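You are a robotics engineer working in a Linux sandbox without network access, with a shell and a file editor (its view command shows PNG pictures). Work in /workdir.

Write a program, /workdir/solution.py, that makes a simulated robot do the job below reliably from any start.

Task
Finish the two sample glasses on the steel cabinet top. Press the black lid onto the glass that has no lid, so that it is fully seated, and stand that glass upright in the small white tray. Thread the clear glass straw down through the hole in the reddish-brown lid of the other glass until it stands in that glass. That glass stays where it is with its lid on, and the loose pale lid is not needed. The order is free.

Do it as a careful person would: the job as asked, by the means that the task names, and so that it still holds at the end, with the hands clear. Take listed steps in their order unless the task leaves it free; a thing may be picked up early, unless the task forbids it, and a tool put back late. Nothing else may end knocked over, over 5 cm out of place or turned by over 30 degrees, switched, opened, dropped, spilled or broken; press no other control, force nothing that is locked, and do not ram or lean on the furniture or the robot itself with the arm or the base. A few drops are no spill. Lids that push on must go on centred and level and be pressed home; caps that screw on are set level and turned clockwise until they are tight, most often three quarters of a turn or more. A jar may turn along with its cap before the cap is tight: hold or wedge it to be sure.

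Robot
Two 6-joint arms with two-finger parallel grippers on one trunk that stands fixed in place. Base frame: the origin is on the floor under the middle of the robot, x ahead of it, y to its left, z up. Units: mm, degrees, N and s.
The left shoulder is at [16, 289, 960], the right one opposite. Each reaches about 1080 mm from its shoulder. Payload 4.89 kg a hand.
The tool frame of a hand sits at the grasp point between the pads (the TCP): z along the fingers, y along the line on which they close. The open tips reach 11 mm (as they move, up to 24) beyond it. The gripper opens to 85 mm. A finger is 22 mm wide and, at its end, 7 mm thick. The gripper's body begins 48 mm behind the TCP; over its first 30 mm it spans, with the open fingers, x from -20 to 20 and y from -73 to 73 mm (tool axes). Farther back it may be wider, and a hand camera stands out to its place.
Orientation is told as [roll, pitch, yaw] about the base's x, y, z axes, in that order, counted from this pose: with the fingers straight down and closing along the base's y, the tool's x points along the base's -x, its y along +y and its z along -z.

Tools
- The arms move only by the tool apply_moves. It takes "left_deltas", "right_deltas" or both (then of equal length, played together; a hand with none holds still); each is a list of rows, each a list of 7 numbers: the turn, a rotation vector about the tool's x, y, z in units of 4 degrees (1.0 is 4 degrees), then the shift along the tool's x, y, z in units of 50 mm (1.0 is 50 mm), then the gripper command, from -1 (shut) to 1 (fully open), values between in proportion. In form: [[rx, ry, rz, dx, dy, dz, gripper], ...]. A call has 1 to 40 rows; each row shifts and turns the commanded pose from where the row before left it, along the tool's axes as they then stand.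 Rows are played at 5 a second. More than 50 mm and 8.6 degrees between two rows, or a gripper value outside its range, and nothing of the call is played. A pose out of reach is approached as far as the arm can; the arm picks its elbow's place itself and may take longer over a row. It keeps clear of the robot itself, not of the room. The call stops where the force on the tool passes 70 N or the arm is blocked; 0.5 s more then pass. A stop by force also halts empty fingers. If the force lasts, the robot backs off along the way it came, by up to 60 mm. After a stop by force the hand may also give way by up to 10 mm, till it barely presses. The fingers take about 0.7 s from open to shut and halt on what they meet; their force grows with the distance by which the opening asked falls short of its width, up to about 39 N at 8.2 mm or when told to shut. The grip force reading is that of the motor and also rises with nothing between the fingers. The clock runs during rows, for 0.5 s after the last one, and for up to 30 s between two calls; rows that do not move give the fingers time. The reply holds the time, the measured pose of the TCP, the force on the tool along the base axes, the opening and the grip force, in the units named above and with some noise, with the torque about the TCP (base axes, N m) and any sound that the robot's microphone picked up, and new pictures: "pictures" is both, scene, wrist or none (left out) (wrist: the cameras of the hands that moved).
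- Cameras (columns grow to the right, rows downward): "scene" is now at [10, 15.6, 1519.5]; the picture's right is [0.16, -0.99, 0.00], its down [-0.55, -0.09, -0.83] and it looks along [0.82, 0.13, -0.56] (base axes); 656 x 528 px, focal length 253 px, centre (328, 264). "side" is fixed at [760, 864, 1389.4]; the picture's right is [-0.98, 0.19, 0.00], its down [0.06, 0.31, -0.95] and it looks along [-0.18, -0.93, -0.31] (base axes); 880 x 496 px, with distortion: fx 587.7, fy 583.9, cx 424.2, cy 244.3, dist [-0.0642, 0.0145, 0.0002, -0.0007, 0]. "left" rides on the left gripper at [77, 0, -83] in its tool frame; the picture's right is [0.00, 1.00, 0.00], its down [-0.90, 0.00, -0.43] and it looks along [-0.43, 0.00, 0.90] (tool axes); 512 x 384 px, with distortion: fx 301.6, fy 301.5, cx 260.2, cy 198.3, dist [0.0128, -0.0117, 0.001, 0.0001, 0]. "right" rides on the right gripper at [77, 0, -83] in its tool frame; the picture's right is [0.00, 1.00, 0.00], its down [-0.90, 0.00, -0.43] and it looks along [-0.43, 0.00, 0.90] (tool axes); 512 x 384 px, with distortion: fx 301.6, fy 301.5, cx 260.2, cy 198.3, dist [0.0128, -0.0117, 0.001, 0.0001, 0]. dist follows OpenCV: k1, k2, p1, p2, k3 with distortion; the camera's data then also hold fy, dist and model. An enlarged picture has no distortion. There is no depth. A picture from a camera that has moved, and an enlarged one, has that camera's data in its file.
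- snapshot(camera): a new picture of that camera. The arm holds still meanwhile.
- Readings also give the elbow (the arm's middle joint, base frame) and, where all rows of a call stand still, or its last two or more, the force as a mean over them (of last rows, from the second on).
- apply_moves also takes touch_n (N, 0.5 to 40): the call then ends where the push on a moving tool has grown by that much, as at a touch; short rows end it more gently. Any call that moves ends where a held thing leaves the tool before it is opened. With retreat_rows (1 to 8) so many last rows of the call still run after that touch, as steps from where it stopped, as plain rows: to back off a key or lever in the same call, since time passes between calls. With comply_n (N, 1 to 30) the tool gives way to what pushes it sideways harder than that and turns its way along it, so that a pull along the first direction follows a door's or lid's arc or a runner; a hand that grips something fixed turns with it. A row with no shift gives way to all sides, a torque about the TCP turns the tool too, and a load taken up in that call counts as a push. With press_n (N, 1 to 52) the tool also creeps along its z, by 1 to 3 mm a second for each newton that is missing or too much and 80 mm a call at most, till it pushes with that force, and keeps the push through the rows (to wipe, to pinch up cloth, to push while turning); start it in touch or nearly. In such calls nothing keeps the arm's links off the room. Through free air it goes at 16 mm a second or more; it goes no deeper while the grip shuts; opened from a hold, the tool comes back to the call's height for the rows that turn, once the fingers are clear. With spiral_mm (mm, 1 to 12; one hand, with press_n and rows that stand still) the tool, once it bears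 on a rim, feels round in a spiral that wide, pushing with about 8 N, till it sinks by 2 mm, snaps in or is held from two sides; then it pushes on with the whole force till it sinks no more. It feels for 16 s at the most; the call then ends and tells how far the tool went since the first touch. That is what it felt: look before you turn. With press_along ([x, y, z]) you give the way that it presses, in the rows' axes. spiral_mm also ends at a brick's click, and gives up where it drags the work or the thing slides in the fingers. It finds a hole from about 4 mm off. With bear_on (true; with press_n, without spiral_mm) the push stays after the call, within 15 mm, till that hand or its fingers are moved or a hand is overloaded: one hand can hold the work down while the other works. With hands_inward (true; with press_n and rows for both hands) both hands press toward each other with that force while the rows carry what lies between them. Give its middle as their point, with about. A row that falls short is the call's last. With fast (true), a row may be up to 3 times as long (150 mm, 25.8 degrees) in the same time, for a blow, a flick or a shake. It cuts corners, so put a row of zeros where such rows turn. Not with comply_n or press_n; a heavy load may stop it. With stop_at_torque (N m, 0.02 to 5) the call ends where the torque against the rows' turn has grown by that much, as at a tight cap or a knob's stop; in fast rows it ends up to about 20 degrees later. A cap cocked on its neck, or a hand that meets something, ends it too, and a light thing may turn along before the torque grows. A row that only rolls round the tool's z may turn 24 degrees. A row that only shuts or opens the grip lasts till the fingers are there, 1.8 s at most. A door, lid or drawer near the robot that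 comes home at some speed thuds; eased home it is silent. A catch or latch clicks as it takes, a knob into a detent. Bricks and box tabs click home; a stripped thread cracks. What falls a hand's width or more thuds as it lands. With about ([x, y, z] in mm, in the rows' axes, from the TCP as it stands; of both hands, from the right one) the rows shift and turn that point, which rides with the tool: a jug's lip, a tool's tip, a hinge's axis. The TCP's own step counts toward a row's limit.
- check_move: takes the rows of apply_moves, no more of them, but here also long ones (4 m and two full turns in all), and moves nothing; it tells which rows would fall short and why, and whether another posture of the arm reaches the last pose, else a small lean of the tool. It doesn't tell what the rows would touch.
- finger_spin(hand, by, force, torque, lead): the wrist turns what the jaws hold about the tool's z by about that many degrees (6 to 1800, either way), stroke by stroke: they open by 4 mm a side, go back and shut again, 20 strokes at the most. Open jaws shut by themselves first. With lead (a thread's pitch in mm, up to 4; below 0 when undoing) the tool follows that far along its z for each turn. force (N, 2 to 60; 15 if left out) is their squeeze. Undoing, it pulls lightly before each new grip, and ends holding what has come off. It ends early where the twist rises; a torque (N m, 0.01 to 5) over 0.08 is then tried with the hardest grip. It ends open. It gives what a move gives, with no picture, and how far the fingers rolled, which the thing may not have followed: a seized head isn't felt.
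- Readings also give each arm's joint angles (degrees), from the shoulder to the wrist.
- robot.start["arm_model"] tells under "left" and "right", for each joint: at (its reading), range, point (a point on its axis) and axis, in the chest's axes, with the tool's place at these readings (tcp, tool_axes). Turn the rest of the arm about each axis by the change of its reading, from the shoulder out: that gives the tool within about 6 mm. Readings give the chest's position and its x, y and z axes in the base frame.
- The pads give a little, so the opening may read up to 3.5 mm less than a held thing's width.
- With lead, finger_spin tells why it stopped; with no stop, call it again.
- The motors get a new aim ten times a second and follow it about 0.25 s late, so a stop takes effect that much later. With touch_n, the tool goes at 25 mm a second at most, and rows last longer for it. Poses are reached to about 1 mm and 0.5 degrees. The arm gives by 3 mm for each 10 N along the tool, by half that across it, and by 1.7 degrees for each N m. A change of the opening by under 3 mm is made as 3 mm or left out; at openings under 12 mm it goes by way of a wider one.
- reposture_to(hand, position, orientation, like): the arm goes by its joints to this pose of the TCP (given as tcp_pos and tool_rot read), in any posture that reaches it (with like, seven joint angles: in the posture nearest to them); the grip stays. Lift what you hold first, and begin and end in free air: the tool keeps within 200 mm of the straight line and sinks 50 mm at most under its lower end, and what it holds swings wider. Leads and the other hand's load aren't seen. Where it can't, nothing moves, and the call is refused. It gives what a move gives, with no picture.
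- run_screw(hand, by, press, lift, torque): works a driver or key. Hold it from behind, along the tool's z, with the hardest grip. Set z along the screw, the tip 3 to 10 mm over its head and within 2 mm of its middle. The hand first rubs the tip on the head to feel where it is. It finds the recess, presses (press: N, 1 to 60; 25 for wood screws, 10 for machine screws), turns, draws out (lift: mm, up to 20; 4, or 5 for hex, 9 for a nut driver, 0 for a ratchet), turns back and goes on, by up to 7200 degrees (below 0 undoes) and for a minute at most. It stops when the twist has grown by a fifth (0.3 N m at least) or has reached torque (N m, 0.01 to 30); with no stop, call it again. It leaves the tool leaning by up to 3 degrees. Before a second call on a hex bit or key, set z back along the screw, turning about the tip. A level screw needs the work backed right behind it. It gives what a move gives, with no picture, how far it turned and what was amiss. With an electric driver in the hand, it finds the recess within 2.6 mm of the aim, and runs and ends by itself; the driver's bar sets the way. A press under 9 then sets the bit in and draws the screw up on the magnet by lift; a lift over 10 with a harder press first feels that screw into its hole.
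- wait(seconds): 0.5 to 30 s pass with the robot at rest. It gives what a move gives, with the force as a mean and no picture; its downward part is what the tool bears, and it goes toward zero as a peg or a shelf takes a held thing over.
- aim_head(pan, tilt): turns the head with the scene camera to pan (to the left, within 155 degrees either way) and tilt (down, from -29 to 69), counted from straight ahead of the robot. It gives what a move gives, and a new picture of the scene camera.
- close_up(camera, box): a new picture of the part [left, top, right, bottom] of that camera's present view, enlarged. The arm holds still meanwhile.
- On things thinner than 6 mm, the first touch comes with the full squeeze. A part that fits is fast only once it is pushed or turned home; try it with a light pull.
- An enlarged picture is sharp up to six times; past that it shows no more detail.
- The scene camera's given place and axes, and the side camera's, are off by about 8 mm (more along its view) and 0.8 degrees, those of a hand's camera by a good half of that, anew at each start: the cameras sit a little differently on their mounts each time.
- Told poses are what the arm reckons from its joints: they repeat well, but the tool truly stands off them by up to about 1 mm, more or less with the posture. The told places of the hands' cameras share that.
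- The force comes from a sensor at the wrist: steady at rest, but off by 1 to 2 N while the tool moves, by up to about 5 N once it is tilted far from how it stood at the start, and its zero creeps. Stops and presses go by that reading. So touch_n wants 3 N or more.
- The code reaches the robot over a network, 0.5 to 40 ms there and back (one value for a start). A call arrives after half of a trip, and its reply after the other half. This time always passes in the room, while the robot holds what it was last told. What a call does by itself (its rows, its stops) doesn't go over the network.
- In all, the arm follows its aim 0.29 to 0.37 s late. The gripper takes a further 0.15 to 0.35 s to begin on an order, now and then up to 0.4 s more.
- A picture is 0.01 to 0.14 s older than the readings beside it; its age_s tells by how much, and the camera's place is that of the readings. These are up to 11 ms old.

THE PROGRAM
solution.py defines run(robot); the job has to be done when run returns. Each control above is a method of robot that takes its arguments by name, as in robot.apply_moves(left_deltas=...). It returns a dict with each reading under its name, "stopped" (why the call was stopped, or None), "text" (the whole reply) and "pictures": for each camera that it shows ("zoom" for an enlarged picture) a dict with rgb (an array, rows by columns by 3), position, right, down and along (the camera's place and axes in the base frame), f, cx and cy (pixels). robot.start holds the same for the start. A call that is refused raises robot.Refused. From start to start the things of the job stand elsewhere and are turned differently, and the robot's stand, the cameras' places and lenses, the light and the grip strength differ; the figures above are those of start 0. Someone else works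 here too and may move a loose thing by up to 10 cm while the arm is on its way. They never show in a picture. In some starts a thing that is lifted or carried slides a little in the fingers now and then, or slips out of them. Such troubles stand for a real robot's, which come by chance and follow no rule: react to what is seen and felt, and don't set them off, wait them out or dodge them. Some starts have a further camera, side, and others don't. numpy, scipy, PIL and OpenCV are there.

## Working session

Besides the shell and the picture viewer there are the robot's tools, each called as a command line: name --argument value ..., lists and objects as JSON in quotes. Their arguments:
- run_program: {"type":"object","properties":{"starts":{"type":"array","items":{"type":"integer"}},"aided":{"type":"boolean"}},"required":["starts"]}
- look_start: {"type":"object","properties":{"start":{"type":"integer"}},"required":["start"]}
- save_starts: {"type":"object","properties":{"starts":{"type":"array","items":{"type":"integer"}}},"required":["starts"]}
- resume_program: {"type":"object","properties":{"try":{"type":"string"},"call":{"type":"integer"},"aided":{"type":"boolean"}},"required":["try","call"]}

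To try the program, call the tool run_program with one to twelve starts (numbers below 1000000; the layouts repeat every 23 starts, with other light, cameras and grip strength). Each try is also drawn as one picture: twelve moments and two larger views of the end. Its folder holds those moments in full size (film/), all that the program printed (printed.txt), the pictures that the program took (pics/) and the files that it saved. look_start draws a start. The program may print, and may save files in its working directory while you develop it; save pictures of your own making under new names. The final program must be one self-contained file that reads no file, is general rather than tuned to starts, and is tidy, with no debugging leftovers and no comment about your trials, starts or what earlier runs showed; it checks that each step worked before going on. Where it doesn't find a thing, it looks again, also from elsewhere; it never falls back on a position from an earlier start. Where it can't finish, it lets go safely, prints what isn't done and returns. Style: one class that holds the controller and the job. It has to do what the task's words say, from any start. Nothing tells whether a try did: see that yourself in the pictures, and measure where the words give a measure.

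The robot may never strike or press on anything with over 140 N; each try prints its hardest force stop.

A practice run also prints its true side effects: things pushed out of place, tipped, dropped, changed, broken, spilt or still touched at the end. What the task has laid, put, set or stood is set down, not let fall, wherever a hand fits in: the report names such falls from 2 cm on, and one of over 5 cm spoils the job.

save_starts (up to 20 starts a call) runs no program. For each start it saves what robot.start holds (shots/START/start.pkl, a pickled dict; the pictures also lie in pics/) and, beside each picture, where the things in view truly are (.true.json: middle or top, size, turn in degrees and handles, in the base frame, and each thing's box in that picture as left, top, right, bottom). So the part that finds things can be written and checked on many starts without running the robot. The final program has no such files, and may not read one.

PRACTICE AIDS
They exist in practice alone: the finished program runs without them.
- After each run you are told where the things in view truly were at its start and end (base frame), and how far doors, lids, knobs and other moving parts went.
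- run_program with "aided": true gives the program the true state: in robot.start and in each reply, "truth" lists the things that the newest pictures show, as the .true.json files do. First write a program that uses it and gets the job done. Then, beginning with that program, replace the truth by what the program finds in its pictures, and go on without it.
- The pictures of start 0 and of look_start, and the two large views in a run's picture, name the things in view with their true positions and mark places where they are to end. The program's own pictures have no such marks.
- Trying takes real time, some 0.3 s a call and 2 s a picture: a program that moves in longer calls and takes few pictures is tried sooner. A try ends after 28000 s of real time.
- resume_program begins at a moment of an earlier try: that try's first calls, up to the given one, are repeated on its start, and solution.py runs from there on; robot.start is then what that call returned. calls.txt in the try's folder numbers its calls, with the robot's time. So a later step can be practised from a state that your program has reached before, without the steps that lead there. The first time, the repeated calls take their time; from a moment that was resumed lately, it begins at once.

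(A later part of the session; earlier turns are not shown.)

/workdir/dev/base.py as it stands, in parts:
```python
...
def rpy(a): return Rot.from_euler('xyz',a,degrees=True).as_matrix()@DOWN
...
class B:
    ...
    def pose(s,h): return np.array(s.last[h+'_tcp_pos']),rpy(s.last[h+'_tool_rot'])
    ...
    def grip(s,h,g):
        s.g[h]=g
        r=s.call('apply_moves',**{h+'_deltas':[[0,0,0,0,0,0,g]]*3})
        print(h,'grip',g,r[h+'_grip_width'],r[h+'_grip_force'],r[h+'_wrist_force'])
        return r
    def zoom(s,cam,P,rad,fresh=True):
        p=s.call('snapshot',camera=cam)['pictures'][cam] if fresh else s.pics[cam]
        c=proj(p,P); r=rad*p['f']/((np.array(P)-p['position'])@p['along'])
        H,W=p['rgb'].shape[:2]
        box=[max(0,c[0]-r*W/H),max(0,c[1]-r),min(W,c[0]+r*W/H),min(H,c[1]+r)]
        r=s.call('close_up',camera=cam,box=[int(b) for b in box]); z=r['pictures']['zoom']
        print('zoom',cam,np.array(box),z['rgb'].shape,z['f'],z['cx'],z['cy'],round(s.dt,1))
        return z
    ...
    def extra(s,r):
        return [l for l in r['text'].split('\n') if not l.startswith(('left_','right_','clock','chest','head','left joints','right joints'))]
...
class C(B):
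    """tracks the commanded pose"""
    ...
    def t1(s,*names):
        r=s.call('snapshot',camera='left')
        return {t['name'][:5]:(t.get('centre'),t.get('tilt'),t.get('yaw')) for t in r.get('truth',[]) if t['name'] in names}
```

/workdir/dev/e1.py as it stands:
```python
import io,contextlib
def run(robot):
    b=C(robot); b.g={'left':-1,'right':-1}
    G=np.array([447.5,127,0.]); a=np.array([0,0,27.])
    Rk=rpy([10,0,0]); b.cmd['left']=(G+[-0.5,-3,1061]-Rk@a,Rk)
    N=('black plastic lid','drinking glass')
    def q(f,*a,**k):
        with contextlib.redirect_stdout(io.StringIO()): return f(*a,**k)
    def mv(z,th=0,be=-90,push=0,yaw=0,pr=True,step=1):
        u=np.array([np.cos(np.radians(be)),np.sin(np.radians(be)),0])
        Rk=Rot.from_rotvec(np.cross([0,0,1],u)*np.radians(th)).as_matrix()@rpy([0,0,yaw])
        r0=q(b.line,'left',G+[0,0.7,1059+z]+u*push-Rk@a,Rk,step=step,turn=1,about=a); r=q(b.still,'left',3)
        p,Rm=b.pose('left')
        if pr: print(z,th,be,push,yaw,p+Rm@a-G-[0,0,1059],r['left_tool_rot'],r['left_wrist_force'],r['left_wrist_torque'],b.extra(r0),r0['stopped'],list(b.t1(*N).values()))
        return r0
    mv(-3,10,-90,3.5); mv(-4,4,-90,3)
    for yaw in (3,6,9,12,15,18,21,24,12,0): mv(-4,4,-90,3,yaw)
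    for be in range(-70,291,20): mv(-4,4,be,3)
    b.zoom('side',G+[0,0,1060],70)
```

```bash
cd /workdir; d=$(ls -d runs/*|tail -1); cut -c1-220 $d/printed.txt
```

```text
-3 10 -90 3.5 0 [ 0.13 -1.66 -0.68] [10.1, -0.1, 0.2] [-0.8, 6.9, 4.0] [-0.05, 0.12, -0.03] [] None [([448.0, 126.0, 985.0], 1, 84.0), ([447.0, 123.0, 1075.0], 10, -44.0)]
-4 4 -90 3 0 [ 0.11 -1.93 -0.72] [4.4, 0.4, 0.1] [-0.8, 4.4, 7.2] [0.3, 0.17, -0.01] [] None [([448.0, 126.0, 985.0], 0, 84.0), ([448.0, 124.0, 1075.0], 5, -45.0)]
-4 4 -90 3 3 [ 0.35 -1.57 -0.83] [4.1, -0.1, 2.9] [-1.3, 4.3, 5.6] [0.3, -0.2, -0.13] [] None [([448.0, 126.0, 985.0], 0, 84.0), ([448.0, 124.0, 1075.0], 4, -42.0)]
-4 4 -90 3 6 [ 0.39 -1.66 -1.23] [4.1, -0.4, 6.0] [-0.6, 4.6, 5.5] [0.21, 0.11, -0.09] [] None [([448.0, 126.0, 985.0], 0, 84.0), ([448.0, 124.0, 1074.0], 5, -39.0)]
-4 4 -90 3 9 [ 0.23 -1.92 -1.12] [4.4, -0.5, 8.3] [-0.7, 5.9, 4.6] [0.37, 0.09, -0.38] [] None [([447.0, 126.0, 985.0], 0, 85.0), ([448.0, 124.0, 1074.0], 5, -37.0)]
-4 4 -90 3 12 [ 0.28 -1.7  -1.22] [4.1, -1.2, 11.2] [-1.0, 4.9, 5.9] [0.29, -0.05, -0.4] [] None [([447.0, 126.0, 985.0], 0, 85.0), ([448.0, 124.0, 1074.0], 4, -34.0)]
-4 4 -90 3 15 [ 0.38 -1.56 -1.91] [4.3, -1.5, 14.3] [0.3, 5.2, 3.2] [0.22, 0.01, -0.29] [] None [([447.0, 126.0, 985.0], 0, 85.0), ([447.0, 124.0, 1074.0], 5, -31.0)]
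-4 4 -90 3 18 [ 0.15 -1.77 -2.03] [3.9, -1.3, 17.0] [-0.6, 4.7, 4.7] [0.21, 0.14, -0.58] [] None [([447.0, 125.0, 985.0], 0, 86.0), ([447.0, 124.0, 1074.0], 4, -28.0)]
-4 4 -90 3 21 [-0.5  -2.64 -1.43] [4.0, -1.2, 19.6] [-2.3, 3.0, 4.4] [0.15, 0.14, -0.62] [] None [([446.0, 125.0, 985.0], 1, 88.0), ([447.0, 123.0, 1074.0], 4, -25.0)]
-4 4 -90 3 24 [-0.8  -3.05 -1.43] [3.9, -1.4, 22.8] [-4.1, 2.5, 5.0] [-0.05, 0.24, -0.46] [] None [([446.0, 124.0, 985.0], 0, 91.0), ([446.0, 123.0, 1074.0], 4, -22.0)]
-4 4 -90 3 12 [-0.56 -3.7  -1.34] [3.7, -1.0, 13.8] [-3.9, -1.1, 3.8] [-0.15, 0.01, 1.0] [] None [([445.0, 123.0, 985.0], 0, 86.0), ([446.0, 122.0, 1074.0], 4, -31.0)]
-4 4 -90 3 0 [-0.05 -4.85 -1.75] [3.5, -0.2, 1.4] [-1.4, -3.0, 3.7] [-0.24, -0.02, 0.76] [] None [([443.0, 122.0, 985.0], 0, 82.0), ([444.0, 121.0, 1074.0], 4, -37.0)]
-4 4 -70 3 0 [ 1.   -4.64 -1.56] [2.9, 1.0, 1.1] [-4.0, -3.0, 3.1] [-0.4, -0.35, 0.51] [] None [([443.0, 122.0, 985.0], 1, 82.0), ([445.0, 122.0, 1074.0], 4, -37.0)]
-4 4 -50 3 0 [ 1.11 -4.14 -1.45] [2.5, 2.5, 0.8] [-4.9, -3.9, 4.2] [-0.31, -0.17, 0.46] [] None [([443.0, 123.0, 986.0], 1, 82.0), ([446.0, 122.0, 1074.0], 4, -37.0)]
-4 4 -30 3 0 [ 1.54 -3.42 -1.34] [1.5, 3.5, 0.8] [-5.7, -4.0, 5.1] [0.04, -0.13, 0.27] [] None [([443.0, 123.0, 986.0], 2, 82.0), ([446.0, 123.0, 1075.0], 4, -37.0)]
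-4 4 -10 3 0 [ 1.41 -2.58 -1.14] [0.7, 3.8, 0.3] [-3.8, -6.4, 4.6] [0.04, -0.05, 0.09] [] None [([443.0, 123.0, 986.0], 2, 83.0), ([446.0, 124.0, 1075.0], 4, -38.0)]
-4 4 10 3 0 [ 1.82 -1.74 -0.63] [-0.5, 4.0, 0.0] [-4.8, -6.5, 6.9] [0.21, 0.03, -0.03] [] None [([443.0, 123.0, 986.0], 2, 83.0), ([446.0, 125.0, 1075.0], 4, -38.0)]
-4 4 30 3 0 [ 1.26 -1.29 -0.23] [-1.7, 3.7, -0.2] [-3.8, -8.9, 7.9] [0.26, 0.28, -0.01] [] None [([443.0, 123.0, 986.0], 2, 83.0), ([446.0, 126.0, 1076.0], 4, -38.0)]
-4 4 50 3 0 [ 1.28 -1.    0.27] [-3.2, 2.8, -0.1] [-3.2, -9.2, 10.0] [0.11, 0.24, 0.02] [] None [([443.0, 123.0, 986.0], 2, 83.0), ([446.0, 127.0, 1076.0], 5, -38.0)]
-4 4 70 3 0 [ 0.54 -0.78  0.87] [-4.0, 1.4, -0.2] [-1.7, -9.6, 9.9] [0.12, 0.13, -0.02] [] None [([443.0, 123.0, 986.0], 2, 83.0), ([444.0, 127.0, 1077.0], 5, -38.0)]
-4 4 90 3 0 [-0.   -0.73  1.27] [-4.1, 0.0, -0.1] [-0.3, -9.7, 10.3] [0.1, 0.2, -0.04] [] None [([442.0, 123.0, 986.0], 2, 83.0), ([443.0, 127.0, 1077.0], 5, -38.0)]
-4 4 110 3 0 [-0.59 -0.84  1.17] [-3.9, -1.1, -0.2] [0.2, -9.8, 10.4] [0.04, 0.07, 0.0] [] None [([442.0, 123.0, 986.0], 2, 83.0), ([443.0, 127.0, 1077.0], 4, -38.0)]
-4 4 130 3 0 [-1.07  0.38  1.26] [-2.8, -2.4, 0.1] [-0.7, -3.4, 11.2] [0.32, 0.01, 0.04] [] None [([442.0, 122.0, 986.0], 1, 83.0), ([442.0, 128.0, 1077.0], 3, -38.0)]
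-4 4 150 3 0 [-2.04  0.31  0.75] [-1.9, -3.1, 0.1] [0.2, -2.2, 8.8] [0.1, 0.2, 0.04] [] None [([441.0, 122.0, 985.0], 1, 83.0), ([441.0, 128.0, 1076.0], 2, -38.0)]
-4 4 170 3 0 [-2.75 -0.33  0.25] [-0.7, -3.5, 0.1] [1.7, -1.3, 7.7] [0.06, 0.23, 0.05] [] None [([441.0, 122.0, 985.0], 0, 83.0), ([440.0, 127.0, 1076.0], 1, -38.0)]
-4 4 190 3 0 [-2.16 -1.31 -0.24] [0.4, -3.9, 0.1] [1.2, 0.8, 7.4] [-0.02, 0.14, 0.02] [] None [([442.0, 121.0, 985.0], 0, 83.0), ([440.0, 126.0, 1075.0], 0, -38.0)]
-4 4 210 3 0 [-1.46 -1.85 -0.33] [1.8, -3.7, -0.1] [-0.1, 1.5, 5.8] [0.04, -0.02, 0.0] [] None [([442.0, 121.0, 985.0], 0, 83.0), ([441.0, 125.0, 1075.0], 2, -38.0)]
-4 4 230 3 0 [-0.84 -2.64 -0.33] [3.1, -2.9, 0.1] [-0.9, 1.2, 6.3] [0.06, -0.13, 0.03] [] None [([442.0, 121.0, 985.0], 0, 83.0), ([442.0, 124.0, 1076.0], 3, -38.0)]
-4 4 250 3 0 [-0.51 -3.16 -0.32] [3.9, -1.9, 0.2] [-2.0, 1.4, 8.6] [0.02, -0.28, 0.02] [] None [([442.0, 122.0, 985.0], 0, 83.0), ([443.0, 123.0, 1076.0], 4, -37.0)]
-4 4 270 3 0 [ 0.32 -3.51  0.37] [4.0, -0.7, 0.3] [-2.4, 1.2, 7.6] [-0.05, -0.25, 0.01] [] None [([443.0, 122.0, 985.0], 0, 83.0), ([444.0, 122.0, 1076.0], 5, -37.0)]
-4 4 290 3 0 [ 0.72 -3.57  0.67] [3.9, 1.0, 0.4] [-3.5, 1.1, 8.4] [0.04, -0.22, 0.01] [] None [([443.0, 122.0, 985.0], 0, 83.0), ([445.0, 122.0, 1077.0], 5, -37.0)]
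zoom side [438.69 233.14 600.48 324.33] (497, 880, 3) 2956.0 -74.3 61.8 0.9
```

```bash
cd /workdir; python3 - <<'E'
s=open('dev/e1.py').read()
i=s.index("    mv(-3,10,-90,3.5)")
s=s[:i]+'''    mv(-3,10,-90,3.5); mv(-4,4,-90,3)
    for yaw in (3,6,9,12,15): mv(-4,4,-90,3,yaw)
    for th in (3,2,1,0): mv(-4,th,-90,2,15)
    for z in (-6,-8,-10,-13,-16,-19,-22,-25): mv(z,0,-90,0,15)
    b.zoom('side',G+[0,0,1060],70)
'''
open('dev/e1.py','w').write(s)
E
cat dev/base.py dev/e1.py > solution.py
```

```text
(no output)
```

resume_program --try "runs/027_start8" --call 25 --aided true

```text
start 8: the program ran to its end; ended at 84 s after 59 calls; force stops 0; side effects: glass is still touched; black lid is still touched; picture: runs/034_start8/film.png
truly, at the start (base frame, mm): drinking glass middle [447.0, 127.0, 985.0], turned 84.0 degrees; white weighing tray top [595.0, 222.0, 913.0], turned 132.0 degrees; glass straw middle [682.0, -226.0, 915.0], turned -3.0 degrees; dark-lidded drinking glass middle [600.0, 50.0, 985.0], turned 148.0 degrees; dark bamboo lid middle [600.0, 50.0, 1058.0], turned 148.0 degrees; black plastic lid middle [460.0, -35.0, 927.0], turned -45.0 degrees
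truly, at the end (base frame, mm): drinking glass middle [447.0, 126.0, 985.0], turned 85.0 degrees; white weighing tray top [595.0, 222.0, 913.0], turned 132.0 degrees; glass straw middle [682.0, -226.0, 915.0], turned -3.0 degrees; dark-lidded drinking glass middle [600.0, 50.0, 985.0], turned 148.0 degrees; black plastic lid middle [448.0, 126.0, 1073.0], turned -30.0 degrees; dark bamboo lid middle [600.0, 50.0, 1058.0], turned 148.0 degrees; weighing tray middle [595.0, 222.0, 917.0], turned 132.0 degrees; top supply cabinet drawer middle [618.0, 89.0, 779.0], slid to 0.0 (shut 0.0, open 475.0); second supply cabinet drawer middle [618.0, 89.0, 635.0], slid to 0.0 (shut 0.0, open 475.0)
truly, parts that move: top supply cabinet drawer slides from 0 (shut) to 475 (open) mm: 0 at the start, 0 to 0 on the way, 0 at the end; second supply cabinet drawer slides from 0 (shut) to 475 (open) mm: 0 at the start, 0 to 0 on the way, 0 at the end
], 1, 85.0), ([448.0, 124.0, 1074.0], 5, -37.0)]
-4 4 -90 3 12 [ 0.23 -1.68 -1.22] [4.2, -0.9, 11.1] [-0.5, 5.0, 6.3] [0.32, 0.0, -0.49] [] None [([447.0, 126.0, 985.0], 0, 85.0), ([448.0, 124.0, 1074.0], 5, -34.0)]
-4 4 -90 3 15 [ 0.75 -1.32 -1.32] [4.2, -1.4, 14.4] [-0.3, 5.0, 3.4] [0.19, 0.03, -0.31] [] None [([447.0, 126.0, 985.0], 0, 85.0), ([448.0, 124.0, 1074.0], 4, -31.0)]
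-4 3 -90 2 15 [ 0.64 -1.01 -1.55] [3.4, -1.2, 14.8] [-0.8, 4.0, 4.4] [0.29, -0.05, -0.18] [] None [([447.0, 126.0, 985.0], 0, 85.0), ([448.0, 125.0, 1074.0], 4, -30.0)]
-4 2 -90 2 15 [ 0.6  -0.99 -1.27] [2.7, -0.7, 14.7] [-1.1, 3.4, 5.3] [0.45, 0.03, -0.05] [] None [([447.0, 126.0, 985.0], 0, 85.0), ([448.0, 125.0, 1074.0], 3, -30.0)]
-4 1 -90 2 15 [ 0.58 -1.3  -0.99] [1.6, -0.6, 14.8] [-0.5, 2.9, 4.7] [0.52, -0.01, -0.01] [] None [([447.0, 126.0, 985.0], 0, 85.0), ([448.0, 125.0, 1075.0], 2, -30.0)]
-4 0 -90 2 15 [ 0.61 -1.08 -0.69] [1.0, -0.5, 14.8] [-0.6, 1.5, 7.1] [0.69, 0.13, 0.01] [] None [([447.0, 126.0, 985.0], 0, 85.0), ([448.0, 126.0, 1075.0], 2, -30.0)]
-6 0 -90 0 15 [ 0.69 -0.36 -0.5 ] [0.5, -0.1, 14.8] [-0.6, -1.6, 10.0] [0.44, 0.11, -0.01] [] None [([447.0, 126.0, 985.0], 0, 85.0), ([448.0, 127.0, 1075.0], 1, -30.0)]
-8 0 -90 0 15 [ 0.71 -0.46 -0.6 ] [0.7, -0.2, 14.9] [-1.9, -0.5, 14.2] [0.48, 0.14, -0.01] [] None [([447.0, 126.0, 985.0], 0, 85.0), ([448.0, 126.0, 1075.0], 1, -30.0)]
-10 0 -90 0 15 [ 0.75 -0.44 -1.  ] [0.7, -0.3, 14.8] [-2.4, -0.6, 18.2] [0.59, 0.17, -0.02] [] None [([447.0, 126.0, 985.0], 0, 85.0), ([448.0, 126.0, 1075.0], 2, -30.0)]
-13 0 -90 0 15 [ 0.78 -0.74 -2.  ] [0.5, -0.3, 14.8] [-2.8, -1.6, 22.7] [0.47, 0.17, -0.06] [] None [([448.0, 126.0, 985.0], 0, 85.0), ([448.0, 126.0, 1074.0], 2, -30.0)]
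-16 0 -90 0 15 [ 0.93 -0.95 -3.7 ] [0.5, -0.2, 14.8] [-2.0, -2.0, 25.9] [0.44, 0.25, -0.04] [] None [([447.0, 126.0, 985.0], 0, 85.0), ([448.0, 126.0, 1074.0], 3, -30.0)]
-19 0 -90 0 15 [ 1.08 -1.14 -7.2 ] [0.5, -0.3, 14.9] [-0.2, -2.8, 24.9] [0.55, 0.1, 0.03] [] None [([447.0, 126.0, 985.0], 0, 85.0), ([448.0, 126.0, 1074.0], 4, -30.0)]
-22 0 -90 0 15 [  1.19  -1.28 -10.3 ] [0.4, -0.3, 14.9] [0.2, -2.1, 26.0] [0.43, 0.16, 0.05] [] None [([447.0, 126.0, 985.0], 0, 85.0), ([448.0, 126.0, 1074.0], 4, -30.0)]
-25 0 -90 0 15 [  1.59  -1.38 -13.3 ] [0.4, -0.3, 14.9] [-0.3, -2.2, 25.3] [0.44, 0.11, 0.05] [] None [([447.0, 126.0, 985.0], 0, 85.0), ([448.0, 126.0, 1073.0], 4, -30.0)]
zoom side [438.69 233.14 600.48 324.33] (497, 880, 3) 2956.0 -74.3 61.8 0.8
```

```bash
cd /workdir; d=$(ls -d runs/*|tail -1); cut -c1-220 $d/printed.txt
```

```text
-3 10 -90 3.5 0 [ 0.13 -1.66 -0.68] [10.1, -0.1, 0.2] [-1.0, 6.7, 4.0] [-0.03, 0.09, -0.03] [] None [([448.0, 126.0, 985.0], 1, 84.0), ([447.0, 123.0, 1075.0], 10, -44.0)]
-4 4 -90 3 0 [ 0.11 -1.93 -0.72] [4.4, 0.4, 0.1] [-0.8, 4.4, 7.2] [0.3, 0.17, -0.01] [] None [([448.0, 126.0, 985.0], 0, 84.0), ([448.0, 124.0, 1075.0], 5, -45.0)]
-4 4 -90 3 3 [ 0.35 -1.57 -0.83] [4.1, -0.1, 2.9] [-1.3, 4.3, 5.6] [0.3, -0.2, -0.13] [] None [([448.0, 126.0, 985.0], 0, 84.0), ([448.0, 124.0, 1075.0], 4, -42.0)]
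-4 4 -90 3 6 [ 0.39 -1.66 -1.23] [4.1, -0.4, 6.0] [-0.6, 4.6, 5.5] [0.21, 0.11, -0.09] [] None [([448.0, 126.0, 985.0], 0, 84.0), ([448.0, 124.0, 1074.0], 5, -39.0)]
-4 4 -90 3 9 [ 0.14 -1.92 -1.12] [4.4, -0.5, 8.1] [-0.1, 5.7, 4.2] [0.32, 0.11, -0.33] [] None [([447.0, 126.0, 985.0], 1, 85.0), ([448.0, 124.0, 1074.0], 5, -37.0)]
-4 4 -90 3 12 [ 0.23 -1.68 -1.22] [4.2, -0.9, 11.1] [-0.5, 5.0, 6.3] [0.32, 0.0, -0.49] [] None [([447.0, 126.0, 985.0], 0, 85.0), ([448.0, 124.0, 1074.0], 5, -34.0)]
-4 4 -90 3 15 [ 0.75 -1.32 -1.32] [4.2, -1.4, 14.4] [-0.3, 5.0, 3.4] [0.19, 0.03, -0.31] [] None [([447.0, 126.0, 985.0], 0, 85.0), ([448.0, 124.0, 1074.0], 4, -31.0)]
-4 3 -90 2 15 [ 0.64 -1.01 -1.55] [3.4, -1.2, 14.8] [-0.8, 4.0, 4.4] [0.29, -0.05, -0.18] [] None [([447.0, 126.0, 985.0], 0, 85.0), ([448.0, 125.0, 1074.0], 4, -30.0)]
-4 2 -90 2 15 [ 0.6  -0.99 -1.27] [2.7, -0.7, 14.7] [-1.1, 3.4, 5.3] [0.45, 0.03, -0.05] [] None [([447.0, 126.0, 985.0], 0, 85.0), ([448.0, 125.0, 1074.0], 3, -30.0)]
-4 1 -90 2 15 [ 0.58 -1.3  -0.99] [1.6, -0.6, 14.8] [-0.5, 2.9, 4.7] [0.52, -0.01, -0.01] [] None [([447.0, 126.0, 985.0], 0, 85.0), ([448.0, 125.0, 1075.0], 2, -30.0)]
-4 0 -90 2 15 [ 0.61 -1.08 -0.69] [1.0, -0.5, 14.8] [-0.6, 1.5, 7.1] [0.69, 0.13, 0.01] [] None [([447.0, 126.0, 985.0], 0, 85.0), ([448.0, 126.0, 1075.0], 2, -30.0)]
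-6 0 -90 0 15 [ 0.69 -0.36 -0.5 ] [0.5, -0.1, 14.8] [-0.6, -1.6, 10.0] [0.44, 0.11, -0.01] [] None [([447.0, 126.0, 985.0], 0, 85.0), ([448.0, 127.0, 1075.0], 1, -30.0)]
-8 0 -90 0 15 [ 0.71 -0.46 -0.6 ] [0.7, -0.2, 14.9] [-1.9, -0.5, 14.2] [0.48, 0.14, -0.01] [] None [([447.0, 126.0, 985.0], 0, 85.0), ([448.0, 126.0, 1075.0], 1, -30.0)]
-10 0 -90 0 15 [ 0.75 -0.44 -1.  ] [0.7, -0.3, 14.8] [-2.4, -0.6, 18.2] [0.59, 0.17, -0.02] [] None [([447.0, 126.0, 985.0], 0, 85.0), ([448.0, 126.0, 1075.0], 2, -30.0)]
-13 0 -90 0 15 [ 0.78 -0.74 -2.  ] [0.5, -0.3, 14.8] [-2.8, -1.6, 22.7] [0.47, 0.17, -0.06] [] None [([448.0, 126.0, 985.0], 0, 85.0), ([448.0, 126.0, 1074.0], 2, -30.0)]
-16 0 -90 0 15 [ 0.93 -0.95 -3.7 ] [0.5, -0.2, 14.8] [-2.0, -2.0, 25.9] [0.44, 0.25, -0.04] [] None [([447.0, 126.0, 985.0], 0, 85.0), ([448.0, 126.0, 1074.0], 3, -30.0)]
-19 0 -90 0 15 [ 1.08 -1.14 -7.2 ] [0.5, -0.3, 14.9] [-0.2, -2.8, 24.9] [0.55, 0.1, 0.03] [] None [([447.0, 126.0, 985.0], 0, 85.0), ([448.0, 126.0, 1074.0], 4, -30.0)]
-22 0 -90 0 15 [  1.19  -1.28 -10.3 ] [0.4, -0.3, 14.9] [0.2, -2.1, 26.0] [0.43, 0.16, 0.05] [] None [([447.0, 126.0, 985.0], 0, 85.0), ([448.0, 126.0, 1074.0], 4, -30.0)]
-25 0 -90 0 15 [  1.59  -1.38 -13.3 ] [0.4, -0.3, 14.9] [-0.3, -2.2, 25.3] [0.44, 0.11, 0.05] [] None [([447.0, 126.0, 985.0], 0, 85.0), ([448.0, 126.0, 1073.0], 4, -30.0)]
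zoom side [438.69 233.14 600.48 324.33] (497, 880, 3) 2956.0 -74.3 61.8 0.8
```

```bash
cd /workdir; cat > dev/e1.py <<'E'
import io,contextlib
def run(robot):
    b=C(robot); b.g={'left':-1,'right':-1}
    G=np.array([600,50,0.]); R=rpy([0,0,0])
    b.cmd['left']=(G+[0,0,1095],R)
    N=('dark bamboo lid','dark-lidded drinking glass')
    def q(f,*a,**k):
        with contextlib.redirect_stdout(io.StringIO()): return f(*a,**k)
    def mv(z,dx=0,dy=0,step=1):
        r0=q(b.line,'left',G+[dx,dy,z],R,step=step); r=q(b.still,'left',3)
        print(z,r['left_tcp_pos'],r['left_tool_rot'],r['left_wrist_force'],r['left_wrist_torque'],b.extra(r0),b.extra(r),list(b.t1(*N).values()))
        return r0
    mv(1083,step=3); mv(1081); mv(1079.5)
    b.grip('left',1); print(b.t1(*N))
    mv(1110,step=10); b.grip('left',-0.1)
    mv(1100,step=5)
    for z in (1097,1095,1093,1090,1087,1084,1081,1078,1075,1072,1069,1066,1063):
        r=mv(z)
        if b.last['left_wrist_force'][2]>62: break
    b.zoom('side',G+[0,0,1060],70)
E
cat dev/base.py dev/e1.py > solution.py
```

```text
(no output)
```

resume_program --try "runs/019_start8" --call 46 --aided true

```text
start 8: the program ran to its end; ended at 94 s after 59 calls; force stops 0; side effects: lidded glass/cap came off; lidded glass is still touched; lidded glass/cap is still touched; picture: runs/035_start8/film.png
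truly, at the start (base frame, mm): drinking glass middle [447.0, 127.0, 985.0], turned 84.0 degrees; white weighing tray top [595.0, 222.0, 913.0], turned 132.0 degrees; glass straw middle [682.0, -226.0, 915.0], turned -3.0 degrees; dark-lidded drinking glass middle [600.0, 50.0, 985.0], turned 148.0 degrees; dark bamboo lid middle [600.0, 50.0, 1058.0], turned 148.0 degrees; black plastic lid middle [460.0, -35.0, 927.0], turned -45.0 degrees
truly, at the end (base frame, mm): drinking glass middle [447.0, 127.0, 985.0], turned 84.0 degrees; white weighing tray top [595.0, 222.0, 913.0], turned 132.0 degrees; glass straw middle [682.0, -226.0, 915.0], turned -3.0 degrees; dark-lidded drinking glass middle [601.0, 48.0, 985.0], turned 148.0 degrees; dark bamboo lid middle [601.0, 48.0, 1064.0], turned 147.0 degrees; black plastic lid middle [460.0, -35.0, 927.0], turned -45.0 degrees; weighing tray middle [595.0, 222.0, 917.0], turned 132.0 degrees; top supply cabinet drawer middle [618.0, 89.0, 779.0], slid to 0.0 (shut 0.0, open 475.0); second supply cabinet drawer middle [618.0, 89.0, 635.0], slid to 0.0 (shut 0.0, open 475.0); bamboo lid middle [976.0, 71.0, 919.0], turned -45.0 degrees
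truly, parts that move: top supply cabinet drawer slides from 0 (shut) to 475 (open) mm: 0 at the start, 0 to 0 on the way, 0 at the end; second supply cabinet drawer slides from 0 (shut) to 475 (open) mm: 0 at the start, 0 to 0 on the way, 0 at the end
0 [599.9, 49.6, 1109.9] [0.1, 0.0, 0.1] [0.1, -0.8, -0.7] [0.11, -0.01, -0.02] [] [] [([601.0, 50.0, 985.0], 0, 148.0), ([600.0, 51.0, 1065.0], 11, 149.0)]
left grip -0.1 38.5 0.1 [0.0, -0.7, -0.7]
1100 [599.7, 49.8, 1099.8] [0.1, 0.0, 0.1] [-0.1, 0.8, -0.2] [-0.14, 0.0, 0.0] [] [] [([601.0, 50.0, 985.0], 0, 148.0), ([600.0, 51.0, 1065.0], 11, 149.0)]
1097 [600.1, 49.2, 1098.3] [-0.1, -0.1, 0.1] [0.2, -1.2, 2.1] [-0.08, 0.0, 0.01] [] [] [([601.0, 51.0, 985.0], 0, 148.0), ([600.0, 51.0, 1065.0], 6, 148.0)]
1095 [600.0, 48.8, 1097.0] [-0.2, -0.1, 0.1] [0.2, -2.0, 3.9] [-0.1, 0.02, 0.0] [] [] [([601.0, 51.0, 985.0], 0, 148.0), ([601.0, 51.0, 1066.0], 2, 148.0)]
1093 [600.2, 48.6, 1096.5] [-0.2, -0.1, 0.1] [-0.8, -1.2, 8.6] [-0.14, 0.07, 0.01] [] [] [([600.0, 51.0, 985.0], 0, 148.0), ([600.0, 51.0, 1067.0], 0, 148.0)]
1090 [600.1, 48.8, 1096.5] [-0.4, -0.2, 0.1] [0.0, -2.4, 11.8] [-0.17, 0.07, 0.0] [] [] [([600.0, 51.0, 985.0], 0, 148.0), ([600.0, 51.0, 1066.0], 0, 148.0)]
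1087 [600.0, 49.0, 1096.3] [-0.5, -0.2, 0.1] [-0.1, -2.2, 18.0] [-0.22, 0.08, -0.01] [] [] [([600.0, 51.0, 985.0], 0, 148.0), ([600.0, 51.0, 1066.0], 1, 148.0)]
1084 [599.9, 48.2, 1096.6] [-0.8, -0.2, 0.1] [-0.8, -3.0, 25.0] [-0.31, 0.04, -0.02] [] [] [([600.0, 51.0, 985.0], 0, 148.0), ([600.0, 51.0, 1066.0], 1, 148.0)]
1081 [599.9, 48.1, 1096.6] [-0.9, -0.2, 0.1] [-0.9, -1.7, 30.3] [-0.29, 0.06, -0.04] [] [] [([600.0, 51.0, 985.0], 0, 148.0), ([600.0, 51.0, 1066.0], 1, 148.0)]
1078 [599.9, 48.1, 1096.5] [-1.0, -0.3, 0.1] [-2.1, -1.1, 37.7] [-0.35, 0.15, 0.14] [] [] [([600.0, 51.0, 985.0], 0, 148.0), ([600.0, 51.0, 1066.0], 1, 148.0)]
1075 [599.8, 48.1, 1096.5] [-1.1, -0.4, 0.1] [-2.0, -0.4, 43.3] [-0.38, 0.16, -0.06] [] [] [([600.0, 51.0, 985.0], 0, 148.0), ([600.0, 51.0, 1066.0], 1, 148.0)]
1072 [599.4, 48.0, 1096.3] [-1.2, -0.5, 0.1] [-3.0, -0.4, 49.9] [-0.47, 0.26, 0.02] [] [] [([600.0, 51.0, 985.0], 0, 148.0), ([600.0, 51.0, 1066.0], 1, 148.0)]
1069 [599.2, 46.4, 1094.8] [-1.7, -1.2, 0.0] [-3.9, -5.4, 51.0] [-0.62, -0.06, 0.05] [] [] [([600.0, 51.0, 985.0], 0, 148.0), ([600.0, 51.0, 1065.0], 4, 148.0)]
1066 [600.3, 54.1, 1084.0] [1.1, -1.6, 0.2] [-3.4, 13.8, 34.8] [0.62, -0.45, 0.07] [] [] [([601.0, 48.0, 985.0], 0, 148.0), ([601.0, 48.0, 1064.0], 9, 148.0)]
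1063 [600.4, 51.6, 1066.9] [0.1, -0.3, 0.1] [0.0, 6.0, 7.9] [0.02, -0.12, 0.06] [] [] [([601.0, 48.0, 985.0], 0, 148.0), ([601.0, 48.0, 1064.0], 8, 147.0)]
zoom side [325.99 236.75 492.95 330.85] (497, 880, 3) 2878.9 522.5 43.8 0.8
```

```bash
cd /workdir; d=$(ls -d runs/*|tail -1); cut -c1-260 $d/printed.txt
```

```text
1083 [599.8, 49.4, 1083.2] [0.2, 0.0, 0.1] [-0.5, -0.3, -0.3] [0.03, -0.06, 0.01] [] [] [([601.0, 50.0, 985.0], 0, 148.0), ([601.0, 50.0, 1070.0], 0, 148.0)]
1081 [600.2, 49.6, 1081.4] [0.2, 0.0, 0.1] [-0.3, -0.6, -0.9] [0.07, -0.03, 0.01] [] [] [([601.0, 50.0, 985.0], 0, 148.0), ([601.0, 50.0, 1068.0], 0, 148.0)]
1079.5 [599.9, 49.7, 1080.4] [0.1, 0.0, 0.1] [-0.7, -0.2, 1.7] [0.04, -0.13, 0.03] [] [] [([601.0, 50.0, 985.0], 0, 148.0), ([600.0, 50.0, 1067.0], 0, 148.0)]
left grip 1 85.1 0.1 [-0.6, -0.3, -0.6]
{'dark-': ([601.0, 50.0, 985.0], 0, 148.0), 'dark ': ([600.0, 51.0, 1065.0], 11, 149.0)}
1110 [599.9, 49.6, 1109.9] [0.1, 0.0, 0.1] [0.1, -0.8, -0.7] [0.11, -0.01, -0.02] [] [] [([601.0, 50.0, 985.0], 0, 148.0), ([600.0, 51.0, 1065.0], 11, 149.0)]
left grip -0.1 38.5 0.1 [0.0, -0.7, -0.7]
1100 [599.7, 49.8, 1099.8] [0.1, 0.0, 0.1] [-0.1, 0.8, -0.2] [-0.14, 0.0, 0.0] [] [] [([601.0, 50.0, 985.0], 0, 148.0), ([600.0, 51.0, 1065.0], 11, 149.0)]
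1097 [600.1, 49.2, 1098.3] [-0.1, -0.1, 0.1] [0.2, -1.2, 2.1] [-0.08, 0.0, 0.01] [] [] [([601.0, 51.0, 985.0], 0, 148.0), ([600.0, 51.0, 1065.0], 6, 148.0)]
1095 [600.0, 48.8, 1097.0] [-0.2, -0.1, 0.1] [0.2, -2.0, 3.9] [-0.1, 0.02, 0.0] [] [] [([601.0, 51.0, 985.0], 0, 148.0), ([601.0, 51.0, 1066.0], 2, 148.0)]
1093 [600.2, 48.6, 1096.5] [-0.2, -0.1, 0.1] [-0.8, -1.2, 8.6] [-0.14, 0.07, 0.01] [] [] [([600.0, 51.0, 985.0], 0, 148.0), ([600.0, 51.0, 1067.0], 0, 148.0)]
1090 [600.1, 48.8, 1096.5] [-0.4, -0.2, 0.1] [0.0, -2.4, 11.8] [-0.17, 0.07, 0.0] [] [] [([600.0, 51.0, 985.0], 0, 148.0), ([600.0, 51.0, 1066.0], 0, 148.0)]
1087 [600.0, 49.0, 1096.3] [-0.5, -0.2, 0.1] [-0.1, -2.2, 18.0] [-0.22, 0.08, -0.01] [] [] [([600.0, 51.0, 985.0], 0, 148.0), ([600.0, 51.0, 1066.0], 1, 148.0)]
1084 [599.9, 48.2, 1096.6] [-0.8, -0.2, 0.1] [-0.8, -3.0, 25.0] [-0.31, 0.04, -0.02] [] [] [([600.0, 51.0, 985.0], 0, 148.0), ([600.0, 51.0, 1066.0], 1, 148.0)]
1081 [599.9, 48.1, 1096.6] [-0.9, -0.2, 0.1] [-0.9, -1.7, 30.3] [-0.29, 0.06, -0.04] [] [] [([600.0, 51.0, 985.0], 0, 148.0), ([600.0, 51.0, 1066.0], 1, 148.0)]
1078 [599.9, 48.1, 1096.5] [-1.0, -0.3, 0.1] [-2.1, -1.1, 37.7] [-0.35, 0.15, 0.14] [] [] [([600.0, 51.0, 985.0], 0, 148.0), ([600.0, 51.0, 1066.0], 1, 148.0)]
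1075 [599.8, 48.1, 1096.5] [-1.1, -0.4, 0.1] [-2.0, -0.4, 43.3] [-0.38, 0.16, -0.06] [] [] [([600.0, 51.0, 985.0], 0, 148.0), ([600.0, 51.0, 1066.0], 1, 148.0)]
1072 [599.4, 48.0, 1096.3] [-1.2, -0.5, 0.1] [-3.0, -0.4, 49.9] [-0.47, 0.26, 0.02] [] [] [([600.0, 51.0, 985.0], 0, 148.0), ([600.0, 51.0, 1066.0], 1, 148.0)]
1069 [599.2, 46.4, 1094.8] [-1.7, -1.2, 0.0] [-3.9, -5.4, 51.0] [-0.62, -0.06, 0.05] [] [] [([600.0, 51.0, 985.0], 0, 148.0), ([600.0, 51.0, 1065.0], 4, 148.0)]
1066 [600.3, 54.1, 1084.0] [1.1, -1.6, 0.2] [-3.4, 13.8, 34.8] [0.62, -0.45, 0.07] [] [] [([601.0, 48.0, 985.0], 0, 148.0), ([601.0, 48.0, 1064.0], 9, 148.0)]
1063 [600.4, 51.6, 1066.9] [0.1, -0.3, 0.1] [0.0, 6.0, 7.9] [0.02, -0.12, 0.06] [] [] [([601.0, 48.0, 985.0], 0, 148.0), ([601.0, 48.0, 1064.0], 8, 147.0)]
zoom side [325.99 236.75 492.95 330.85] (497, 880, 3) 2878.9 522.5 43.8 0.8
```

```bash
cd /workdir; python3 - <<'E'
s=open('dev/e1.py').read()
head='''import io,contextlib
def run(robot):
    b=C(robot); b.g={'left':-1,'right':-1}
    G=np.array([447.5,127,0.]); a=np.array([0,0,27.])
    Rk=rpy([10,0,0]); b.cmd['left']=(G+[-0.5,-3,1061]-Rk@a,Rk)
    N=('black plastic lid','drinking glass')
    def q(f,*a,**k):
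        with contextlib.redirect_stdout(io.StringIO()): return f(*a,**k)
    def mv(z,th=0,be=-90,push=0,yaw=0,pr=True,step=1):
        u=np.array([np.cos(np.radians(be)),np.sin(np.radians(be)),0])
        Rk=Rot.from_rotvec(np.cross([0,0,1],u)*np.radians(th)).as_matrix()@rpy([0,0,yaw])
        r0=q(b.line,'left',G+[0,0.7,1059+z]+u*push-Rk@a,Rk,step=step,turn=1,about=a); r=q(b.still,'left',3)
        p,Rm=b.pose('left')
        if pr: print(z,th,be,push,yaw,p+Rm@a-G-[0,0,1059],r['left_tool_rot'],r['left_wrist_force'],r['left_wrist_torque'],b.extra(r0),r0['stopped'],list(b.t1(*N).values()))
        return r0
'''
open('dev/h1.py','w').write(head)
open('dev/e1.py','w').write(head+'''    mv(-3,10,-90,3.5); mv(-3,4,-90,3); mv(-3,1.2,-90,3)
    for yaw in range(3,37,3): mv(-3.5,1.2,-90,3,yaw)
    for z in (-5,-7,-10,-13): mv(z,0,-90,0,36)
    b.zoom('side',G+[0,0,1060],70)
''')
E
cat dev/base.py dev/e1.py > solution.py
```

```text
(no output)
```

resume_program --try "runs/027_start8" --call 25 --aided true

```text
start 8: the program ran to its end; ended at 87 s after 59 calls; force stops 0; side effects: glass is still touched; black lid is still touched; picture: runs/036_start8/film.png
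truly, at the start (base frame, mm): drinking glass middle [447.0, 127.0, 985.0], turned 84.0 degrees; white weighing tray top [595.0, 222.0, 913.0], turned 132.0 degrees; glass straw middle [682.0, -226.0, 915.0], turned -3.0 degrees; dark-lidded drinking glass middle [600.0, 50.0, 985.0], turned 148.0 degrees; dark bamboo lid middle [600.0, 50.0, 1058.0], turned 148.0 degrees; black plastic lid middle [460.0, -35.0, 927.0], turned -45.0 degrees
truly, at the end (base frame, mm): drinking glass middle [445.0, 125.0, 985.0], turned 96.0 degrees; white weighing tray top [595.0, 222.0, 913.0], turned 132.0 degrees; glass straw middle [682.0, -226.0, 915.0], turned -3.0 degrees; dark-lidded drinking glass middle [600.0, 50.0, 985.0], turned 148.0 degrees; black plastic lid middle [446.0, 125.0, 1074.0], turned -10.0 degrees; dark bamboo lid middle [600.0, 50.0, 1058.0], turned 148.0 degrees; weighing tray middle [595.0, 222.0, 917.0], turned 132.0 degrees; top supply cabinet drawer middle [618.0, 89.0, 779.0], slid to 0.0 (shut 0.0, open 475.0); second supply cabinet drawer middle [618.0, 89.0, 635.0], slid to 0.0 (shut 0.0, open 475.0)
truly, parts that move: top supply cabinet drawer slides from 0 (shut) to 475 (open) mm: 0 at the start, 0 to 0 on the way, 0 at the end; second supply cabinet drawer slides from 0 (shut) to 475 (open) mm: 0 at the start, 0 to 0 on the way, 0 at the end
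48.0, 125.0, 1075.0], 2, -39.0)]
-3.5 1.2 -90 3 9 [ 0.29 -1.19 -0.59] [1.5, -0.2, 8.3] [-0.2, 4.2, 4.6] [0.31, 0.0, -0.26] [] None [([447.0, 126.0, 985.0], 0, 85.0), ([448.0, 125.0, 1075.0], 2, -37.0)]
-3.5 1.2 -90 3 12 [ 0.15 -1.37 -0.69] [1.5, -0.4, 11.3] [-0.1, 4.6, 4.0] [0.32, -0.07, -0.36] [] None [([447.0, 126.0, 985.0], 0, 85.0), ([447.0, 125.0, 1075.0], 2, -34.0)]
-3.5 1.2 -90 3 15 [ 0.14 -1.23 -0.69] [1.5, -0.7, 14.5] [0.0, 4.0, 4.0] [0.33, 0.04, -0.21] [] None [([447.0, 126.0, 985.0], 0, 85.0), ([447.0, 125.0, 1075.0], 2, -31.0)]
-3.5 1.2 -90 3 18 [-0.11 -1.31 -0.79] [1.4, -0.4, 17.0] [0.5, 3.8, 4.5] [0.31, 0.19, -0.44] [] None [([447.0, 126.0, 985.0], 0, 85.0), ([447.0, 125.0, 1075.0], 2, -28.0)]
-3.5 1.2 -90 3 21 [-0.61 -1.49 -0.79] [1.5, -0.3, 19.7] [-0.3, 4.4, 5.3] [0.29, 0.12, -0.71] [] None [([447.0, 126.0, 985.0], 0, 87.0), ([447.0, 125.0, 1075.0], 2, -25.0)]
-3.5 1.2 -90 3 24 [-0.63 -2.04 -0.79] [1.4, -0.3, 22.8] [-3.5, 1.9, 5.8] [0.36, 0.0, -0.51] [] None [([446.0, 125.0, 985.0], 0, 89.0), ([447.0, 125.0, 1075.0], 2, -22.0)]
-3.5 1.2 -90 3 27 [-0.9  -2.47 -0.79] [1.3, -0.4, 26.0] [-4.0, 2.0, 5.1] [0.15, -0.06, -0.41] [] None [([446.0, 124.0, 985.0], 0, 91.0), ([446.0, 124.0, 1075.0], 2, -19.0)]
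-3.5 1.2 -90 3 30 [-0.83 -2.26 -0.79] [1.4, -0.7, 29.1] [-3.0, 4.3, 5.0] [0.25, 0.05, -0.45] [] None [([446.0, 125.0, 985.0], 0, 93.0), ([447.0, 124.0, 1075.0], 2, -16.0)]
-3.5 1.2 -90 3 33 [-0.94 -2.52 -0.69] [1.2, -0.4, 32.2] [-3.6, 0.3, 5.0] [0.26, 0.09, -0.39] [] None [([446.0, 124.0, 985.0], 0, 95.0), ([446.0, 124.0, 1075.0], 1, -13.0)]
-3.5 1.2 -90 3 36 [-1.31 -2.57 -0.89] [1.4, -0.7, 34.8] [-3.0, 1.2, 4.9] [0.11, 0.16, -0.44] [] None [([446.0, 124.0, 985.0], 0, 96.0), ([446.0, 124.0, 1075.0], 2, -10.0)]
-5 0 -90 0 36 [-1.28 -1.14 -0.3 ] [0.5, 0.1, 35.5] [-4.2, -4.0, 8.9] [0.3, 0.24, -0.25] [] None [([446.0, 125.0, 985.0], 1, 96.0), ([446.0, 126.0, 1075.0], 1, -10.0)]
-7 0 -90 0 36 [-1.49 -1.5  -0.3 ] [0.4, 0.2, 35.6] [-4.1, -3.7, 12.5] [0.3, 0.33, -0.25] [] None [([445.0, 125.0, 985.0], 0, 96.0), ([446.0, 125.0, 1075.0], 1, -10.0)]
-10 0 -90 0 36 [-1.25 -1.67 -1.1 ] [0.4, 0.1, 35.7] [-5.3, -3.3, 18.6] [0.27, 0.33, -0.2] [] None [([445.0, 125.0, 985.0], 0, 96.0), ([446.0, 125.0, 1075.0], 2, -10.0)]
-13 0 -90 0 36 [-0.64 -1.26 -2.4 ] [0.3, -0.1, 35.8] [-4.8, -4.4, 21.8] [0.27, 0.26, -0.12] [] None [([445.0, 125.0, 985.0], 0, 96.0), ([446.0, 125.0, 1074.0], 4, -10.0)]
zoom side [438.69 233.14 600.48 324.33] (497, 880, 3) 2956.0 -74.3 61.8 0.9
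```

```bash
cd /workdir; d=$(ls -d runs/*|tail -1); cut -c1-260 $d/printed.txt
```

```text
-3 10 -90 3.5 0 [ 0.13 -1.66 -0.68] [10.1, -0.1, 0.2] [-1.0, 6.7, 4.0] [-0.03, 0.09, -0.03] [] None [([448.0, 126.0, 985.0], 1, 84.0), ([447.0, 123.0, 1075.0], 10, -44.0)]
-3 4 -90 3 0 [ 0.05 -1.68 -0.62] [4.3, 0.1, 0.1] [-0.4, 2.8, 4.8] [0.31, 0.15, -0.01] [] None [([448.0, 126.0, 985.0], 0, 84.0), ([447.0, 124.0, 1075.0], 5, -45.0)]
-3 1.2 -90 3 0 [ 0.44 -1.55 -0.29] [1.6, -0.3, 0.1] [-0.1, 4.4, 4.9] [0.33, -0.17, -0.04] [] None [([448.0, 126.0, 985.0], 0, 84.0), ([448.0, 125.0, 1075.0], 2, -45.0)]
-3.5 1.2 -90 3 3 [ 0.56 -1.34 -0.39] [1.4, -0.2, 2.6] [-1.3, 4.6, 5.8] [0.22, 0.04, -0.08] [] None [([448.0, 126.0, 985.0], 0, 84.0), ([448.0, 125.0, 1075.0], 2, -42.0)]
-3.5 1.2 -90 3 6 [ 0.63 -1.38 -0.49] [1.3, -0.2, 5.8] [-0.7, 3.7, 5.8] [0.21, 0.22, -0.01] [] None [([448.0, 126.0, 985.0], 0, 84.0), ([448.0, 125.0, 1075.0], 2, -39.0)]
-3.5 1.2 -90 3 9 [ 0.29 -1.19 -0.59] [1.5, -0.2, 8.3] [-0.2, 4.2, 4.6] [0.31, 0.0, -0.26] [] None [([447.0, 126.0, 985.0], 0, 85.0), ([448.0, 125.0, 1075.0], 2, -37.0)]
-3.5 1.2 -90 3 12 [ 0.15 -1.37 -0.69] [1.5, -0.4, 11.3] [-0.1, 4.6, 4.0] [0.32, -0.07, -0.36] [] None [([447.0, 126.0, 985.0], 0, 85.0), ([447.0, 125.0, 1075.0], 2, -34.0)]
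-3.5 1.2 -90 3 15 [ 0.14 -1.23 -0.69] [1.5, -0.7, 14.5] [0.0, 4.0, 4.0] [0.33, 0.04, -0.21] [] None [([447.0, 126.0, 985.0], 0, 85.0), ([447.0, 125.0, 1075.0], 2, -31.0)]
-3.5 1.2 -90 3 18 [-0.11 -1.31 -0.79] [1.4, -0.4, 17.0] [0.5, 3.8, 4.5] [0.31, 0.19, -0.44] [] None [([447.0, 126.0, 985.0], 0, 85.0), ([447.0, 125.0, 1075.0], 2, -28.0)]
-3.5 1.2 -90 3 21 [-0.61 -1.49 -0.79] [1.5, -0.3, 19.7] [-0.3, 4.4, 5.3] [0.29, 0.12, -0.71] [] None [([447.0, 126.0, 985.0], 0, 87.0), ([447.0, 125.0, 1075.0], 2, -25.0)]
-3.5 1.2 -90 3 24 [-0.63 -2.04 -0.79] [1.4, -0.3, 22.8] [-3.5, 1.9, 5.8] [0.36, 0.0, -0.51] [] None [([446.0, 125.0, 985.0], 0, 89.0), ([447.0, 125.0, 1075.0], 2, -22.0)]
-3.5 1.2 -90 3 27 [-0.9  -2.47 -0.79] [1.3, -0.4, 26.0] [-4.0, 2.0, 5.1] [0.15, -0.06, -0.41] [] None [([446.0, 124.0, 985.0], 0, 91.0), ([446.0, 124.0, 1075.0], 2, -19.0)]
-3.5 1.2 -90 3 30 [-0.83 -2.26 -0.79] [1.4, -0.7, 29.1] [-3.0, 4.3, 5.0] [0.25, 0.05, -0.45] [] None [([446.0, 125.0, 985.0], 0, 93.0), ([447.0, 124.0, 1075.0], 2, -16.0)]
-3.5 1.2 -90 3 33 [-0.94 -2.52 -0.69] [1.2, -0.4, 32.2] [-3.6, 0.3, 5.0] [0.26, 0.09, -0.39] [] None [([446.0, 124.0, 985.0], 0, 95.0), ([446.0, 124.0, 1075.0], 1, -13.0)]
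-3.5 1.2 -90 3 36 [-1.31 -2.57 -0.89] [1.4, -0.7, 34.8] [-3.0, 1.2, 4.9] [0.11, 0.16, -0.44] [] None [([446.0, 124.0, 985.0], 0, 96.0), ([446.0, 124.0, 1075.0], 2, -10.0)]
-5 0 -90 0 36 [-1.28 -1.14 -0.3 ] [0.5, 0.1, 35.5] [-4.2, -4.0, 8.9] [0.3, 0.24, -0.25] [] None [([446.0, 125.0, 985.0], 1, 96.0), ([446.0, 126.0, 1075.0], 1, -10.0)]
-7 0 -90 0 36 [-1.49 -1.5  -0.3 ] [0.4, 0.2, 35.6] [-4.1, -3.7, 12.5] [0.3, 0.33, -0.25] [] None [([445.0, 125.0, 985.0], 0, 96.0), ([446.0, 125.0, 1075.0], 1, -10.0)]
-10 0 -90 0 36 [-1.25 -1.67 -1.1 ] [0.4, 0.1, 35.7] [-5.3, -3.3, 18.6] [0.27, 0.33, -0.2] [] None [([445.0, 125.0, 985.0], 0, 96.0), ([446.0, 125.0, 1075.0], 2, -10.0)]
-13 0 -90 0 36 [-0.64 -1.26 -2.4 ] [0.3, -0.1, 35.8] [-4.8, -4.4, 21.8] [0.27, 0.26, -0.12] [] None [([445.0, 125.0, 985.0], 0, 96.0), ([446.0, 125.0, 1074.0], 4, -10.0)]
zoom side [438.69 233.14 600.48 324.33] (497, 880, 3) 2956.0 -74.3 61.8 0.9
```

```bash
cd /workdir; sed -n 15,26p runs/019*/calls.txt; cat > dev/e1.py <<'E'
import io,contextlib
def run(robot):
    b=C(robot); b.g={'left':-1,'right':-1}
    G=np.array([600,50,0.]); R=rpy([0,0,0]); a=np.array([0,0,21.3])
    print(b.pose('left'))
    z0=b.pose('left')[0][2]
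    b.cmd['left']=(G+[0,0,z0+2],R)
    N=('dark bamboo lid','dark-lidded drinking glass')
    def q(f,*a,**k):
        with contextlib.redirect_stdout(io.StringIO()): return f(*a,**k)
    def mv(z,yaw=0,roll=0,pitch=0,step=1):
        Rk=rpy([roll,pitch,yaw])
        r0=q(b.line,'left',G+[0,0,z-21.3]-Rk@a,Rk,step=step,turn=1,about=a); r=q(b.still,'left',3)
        print(z,yaw,roll,pitch,r['left_tcp_pos'],r['left_tool_rot'],r['left_wrist_force'],r['left_wrist_torque'],b.extra(r0),b.extra(r),list(b.t1(*N).values()))
        return r0
    mv(z0)
    for yaw in range(2,31,2): mv(z0,yaw)
    mv(z0,28)
    for roll in (2,4,6,8,4,0,-4,-8): mv(z0,28,roll)
E
cat dev/base.py dev/e1.py > solution.py
```

```text
15 20.9 s apply_moves
16 20.9 s snapshot
17 21.9 s apply_moves
18 23.2 s apply_moves
19 23.2 s snapshot
20 24.2 s apply_moves
21 25.5 s apply_moves
22 25.5 s snapshot
23 26.5 s apply_moves
24 27.8 s apply_moves
25 27.8 s snapshot
26 28.8 s apply_moves
```

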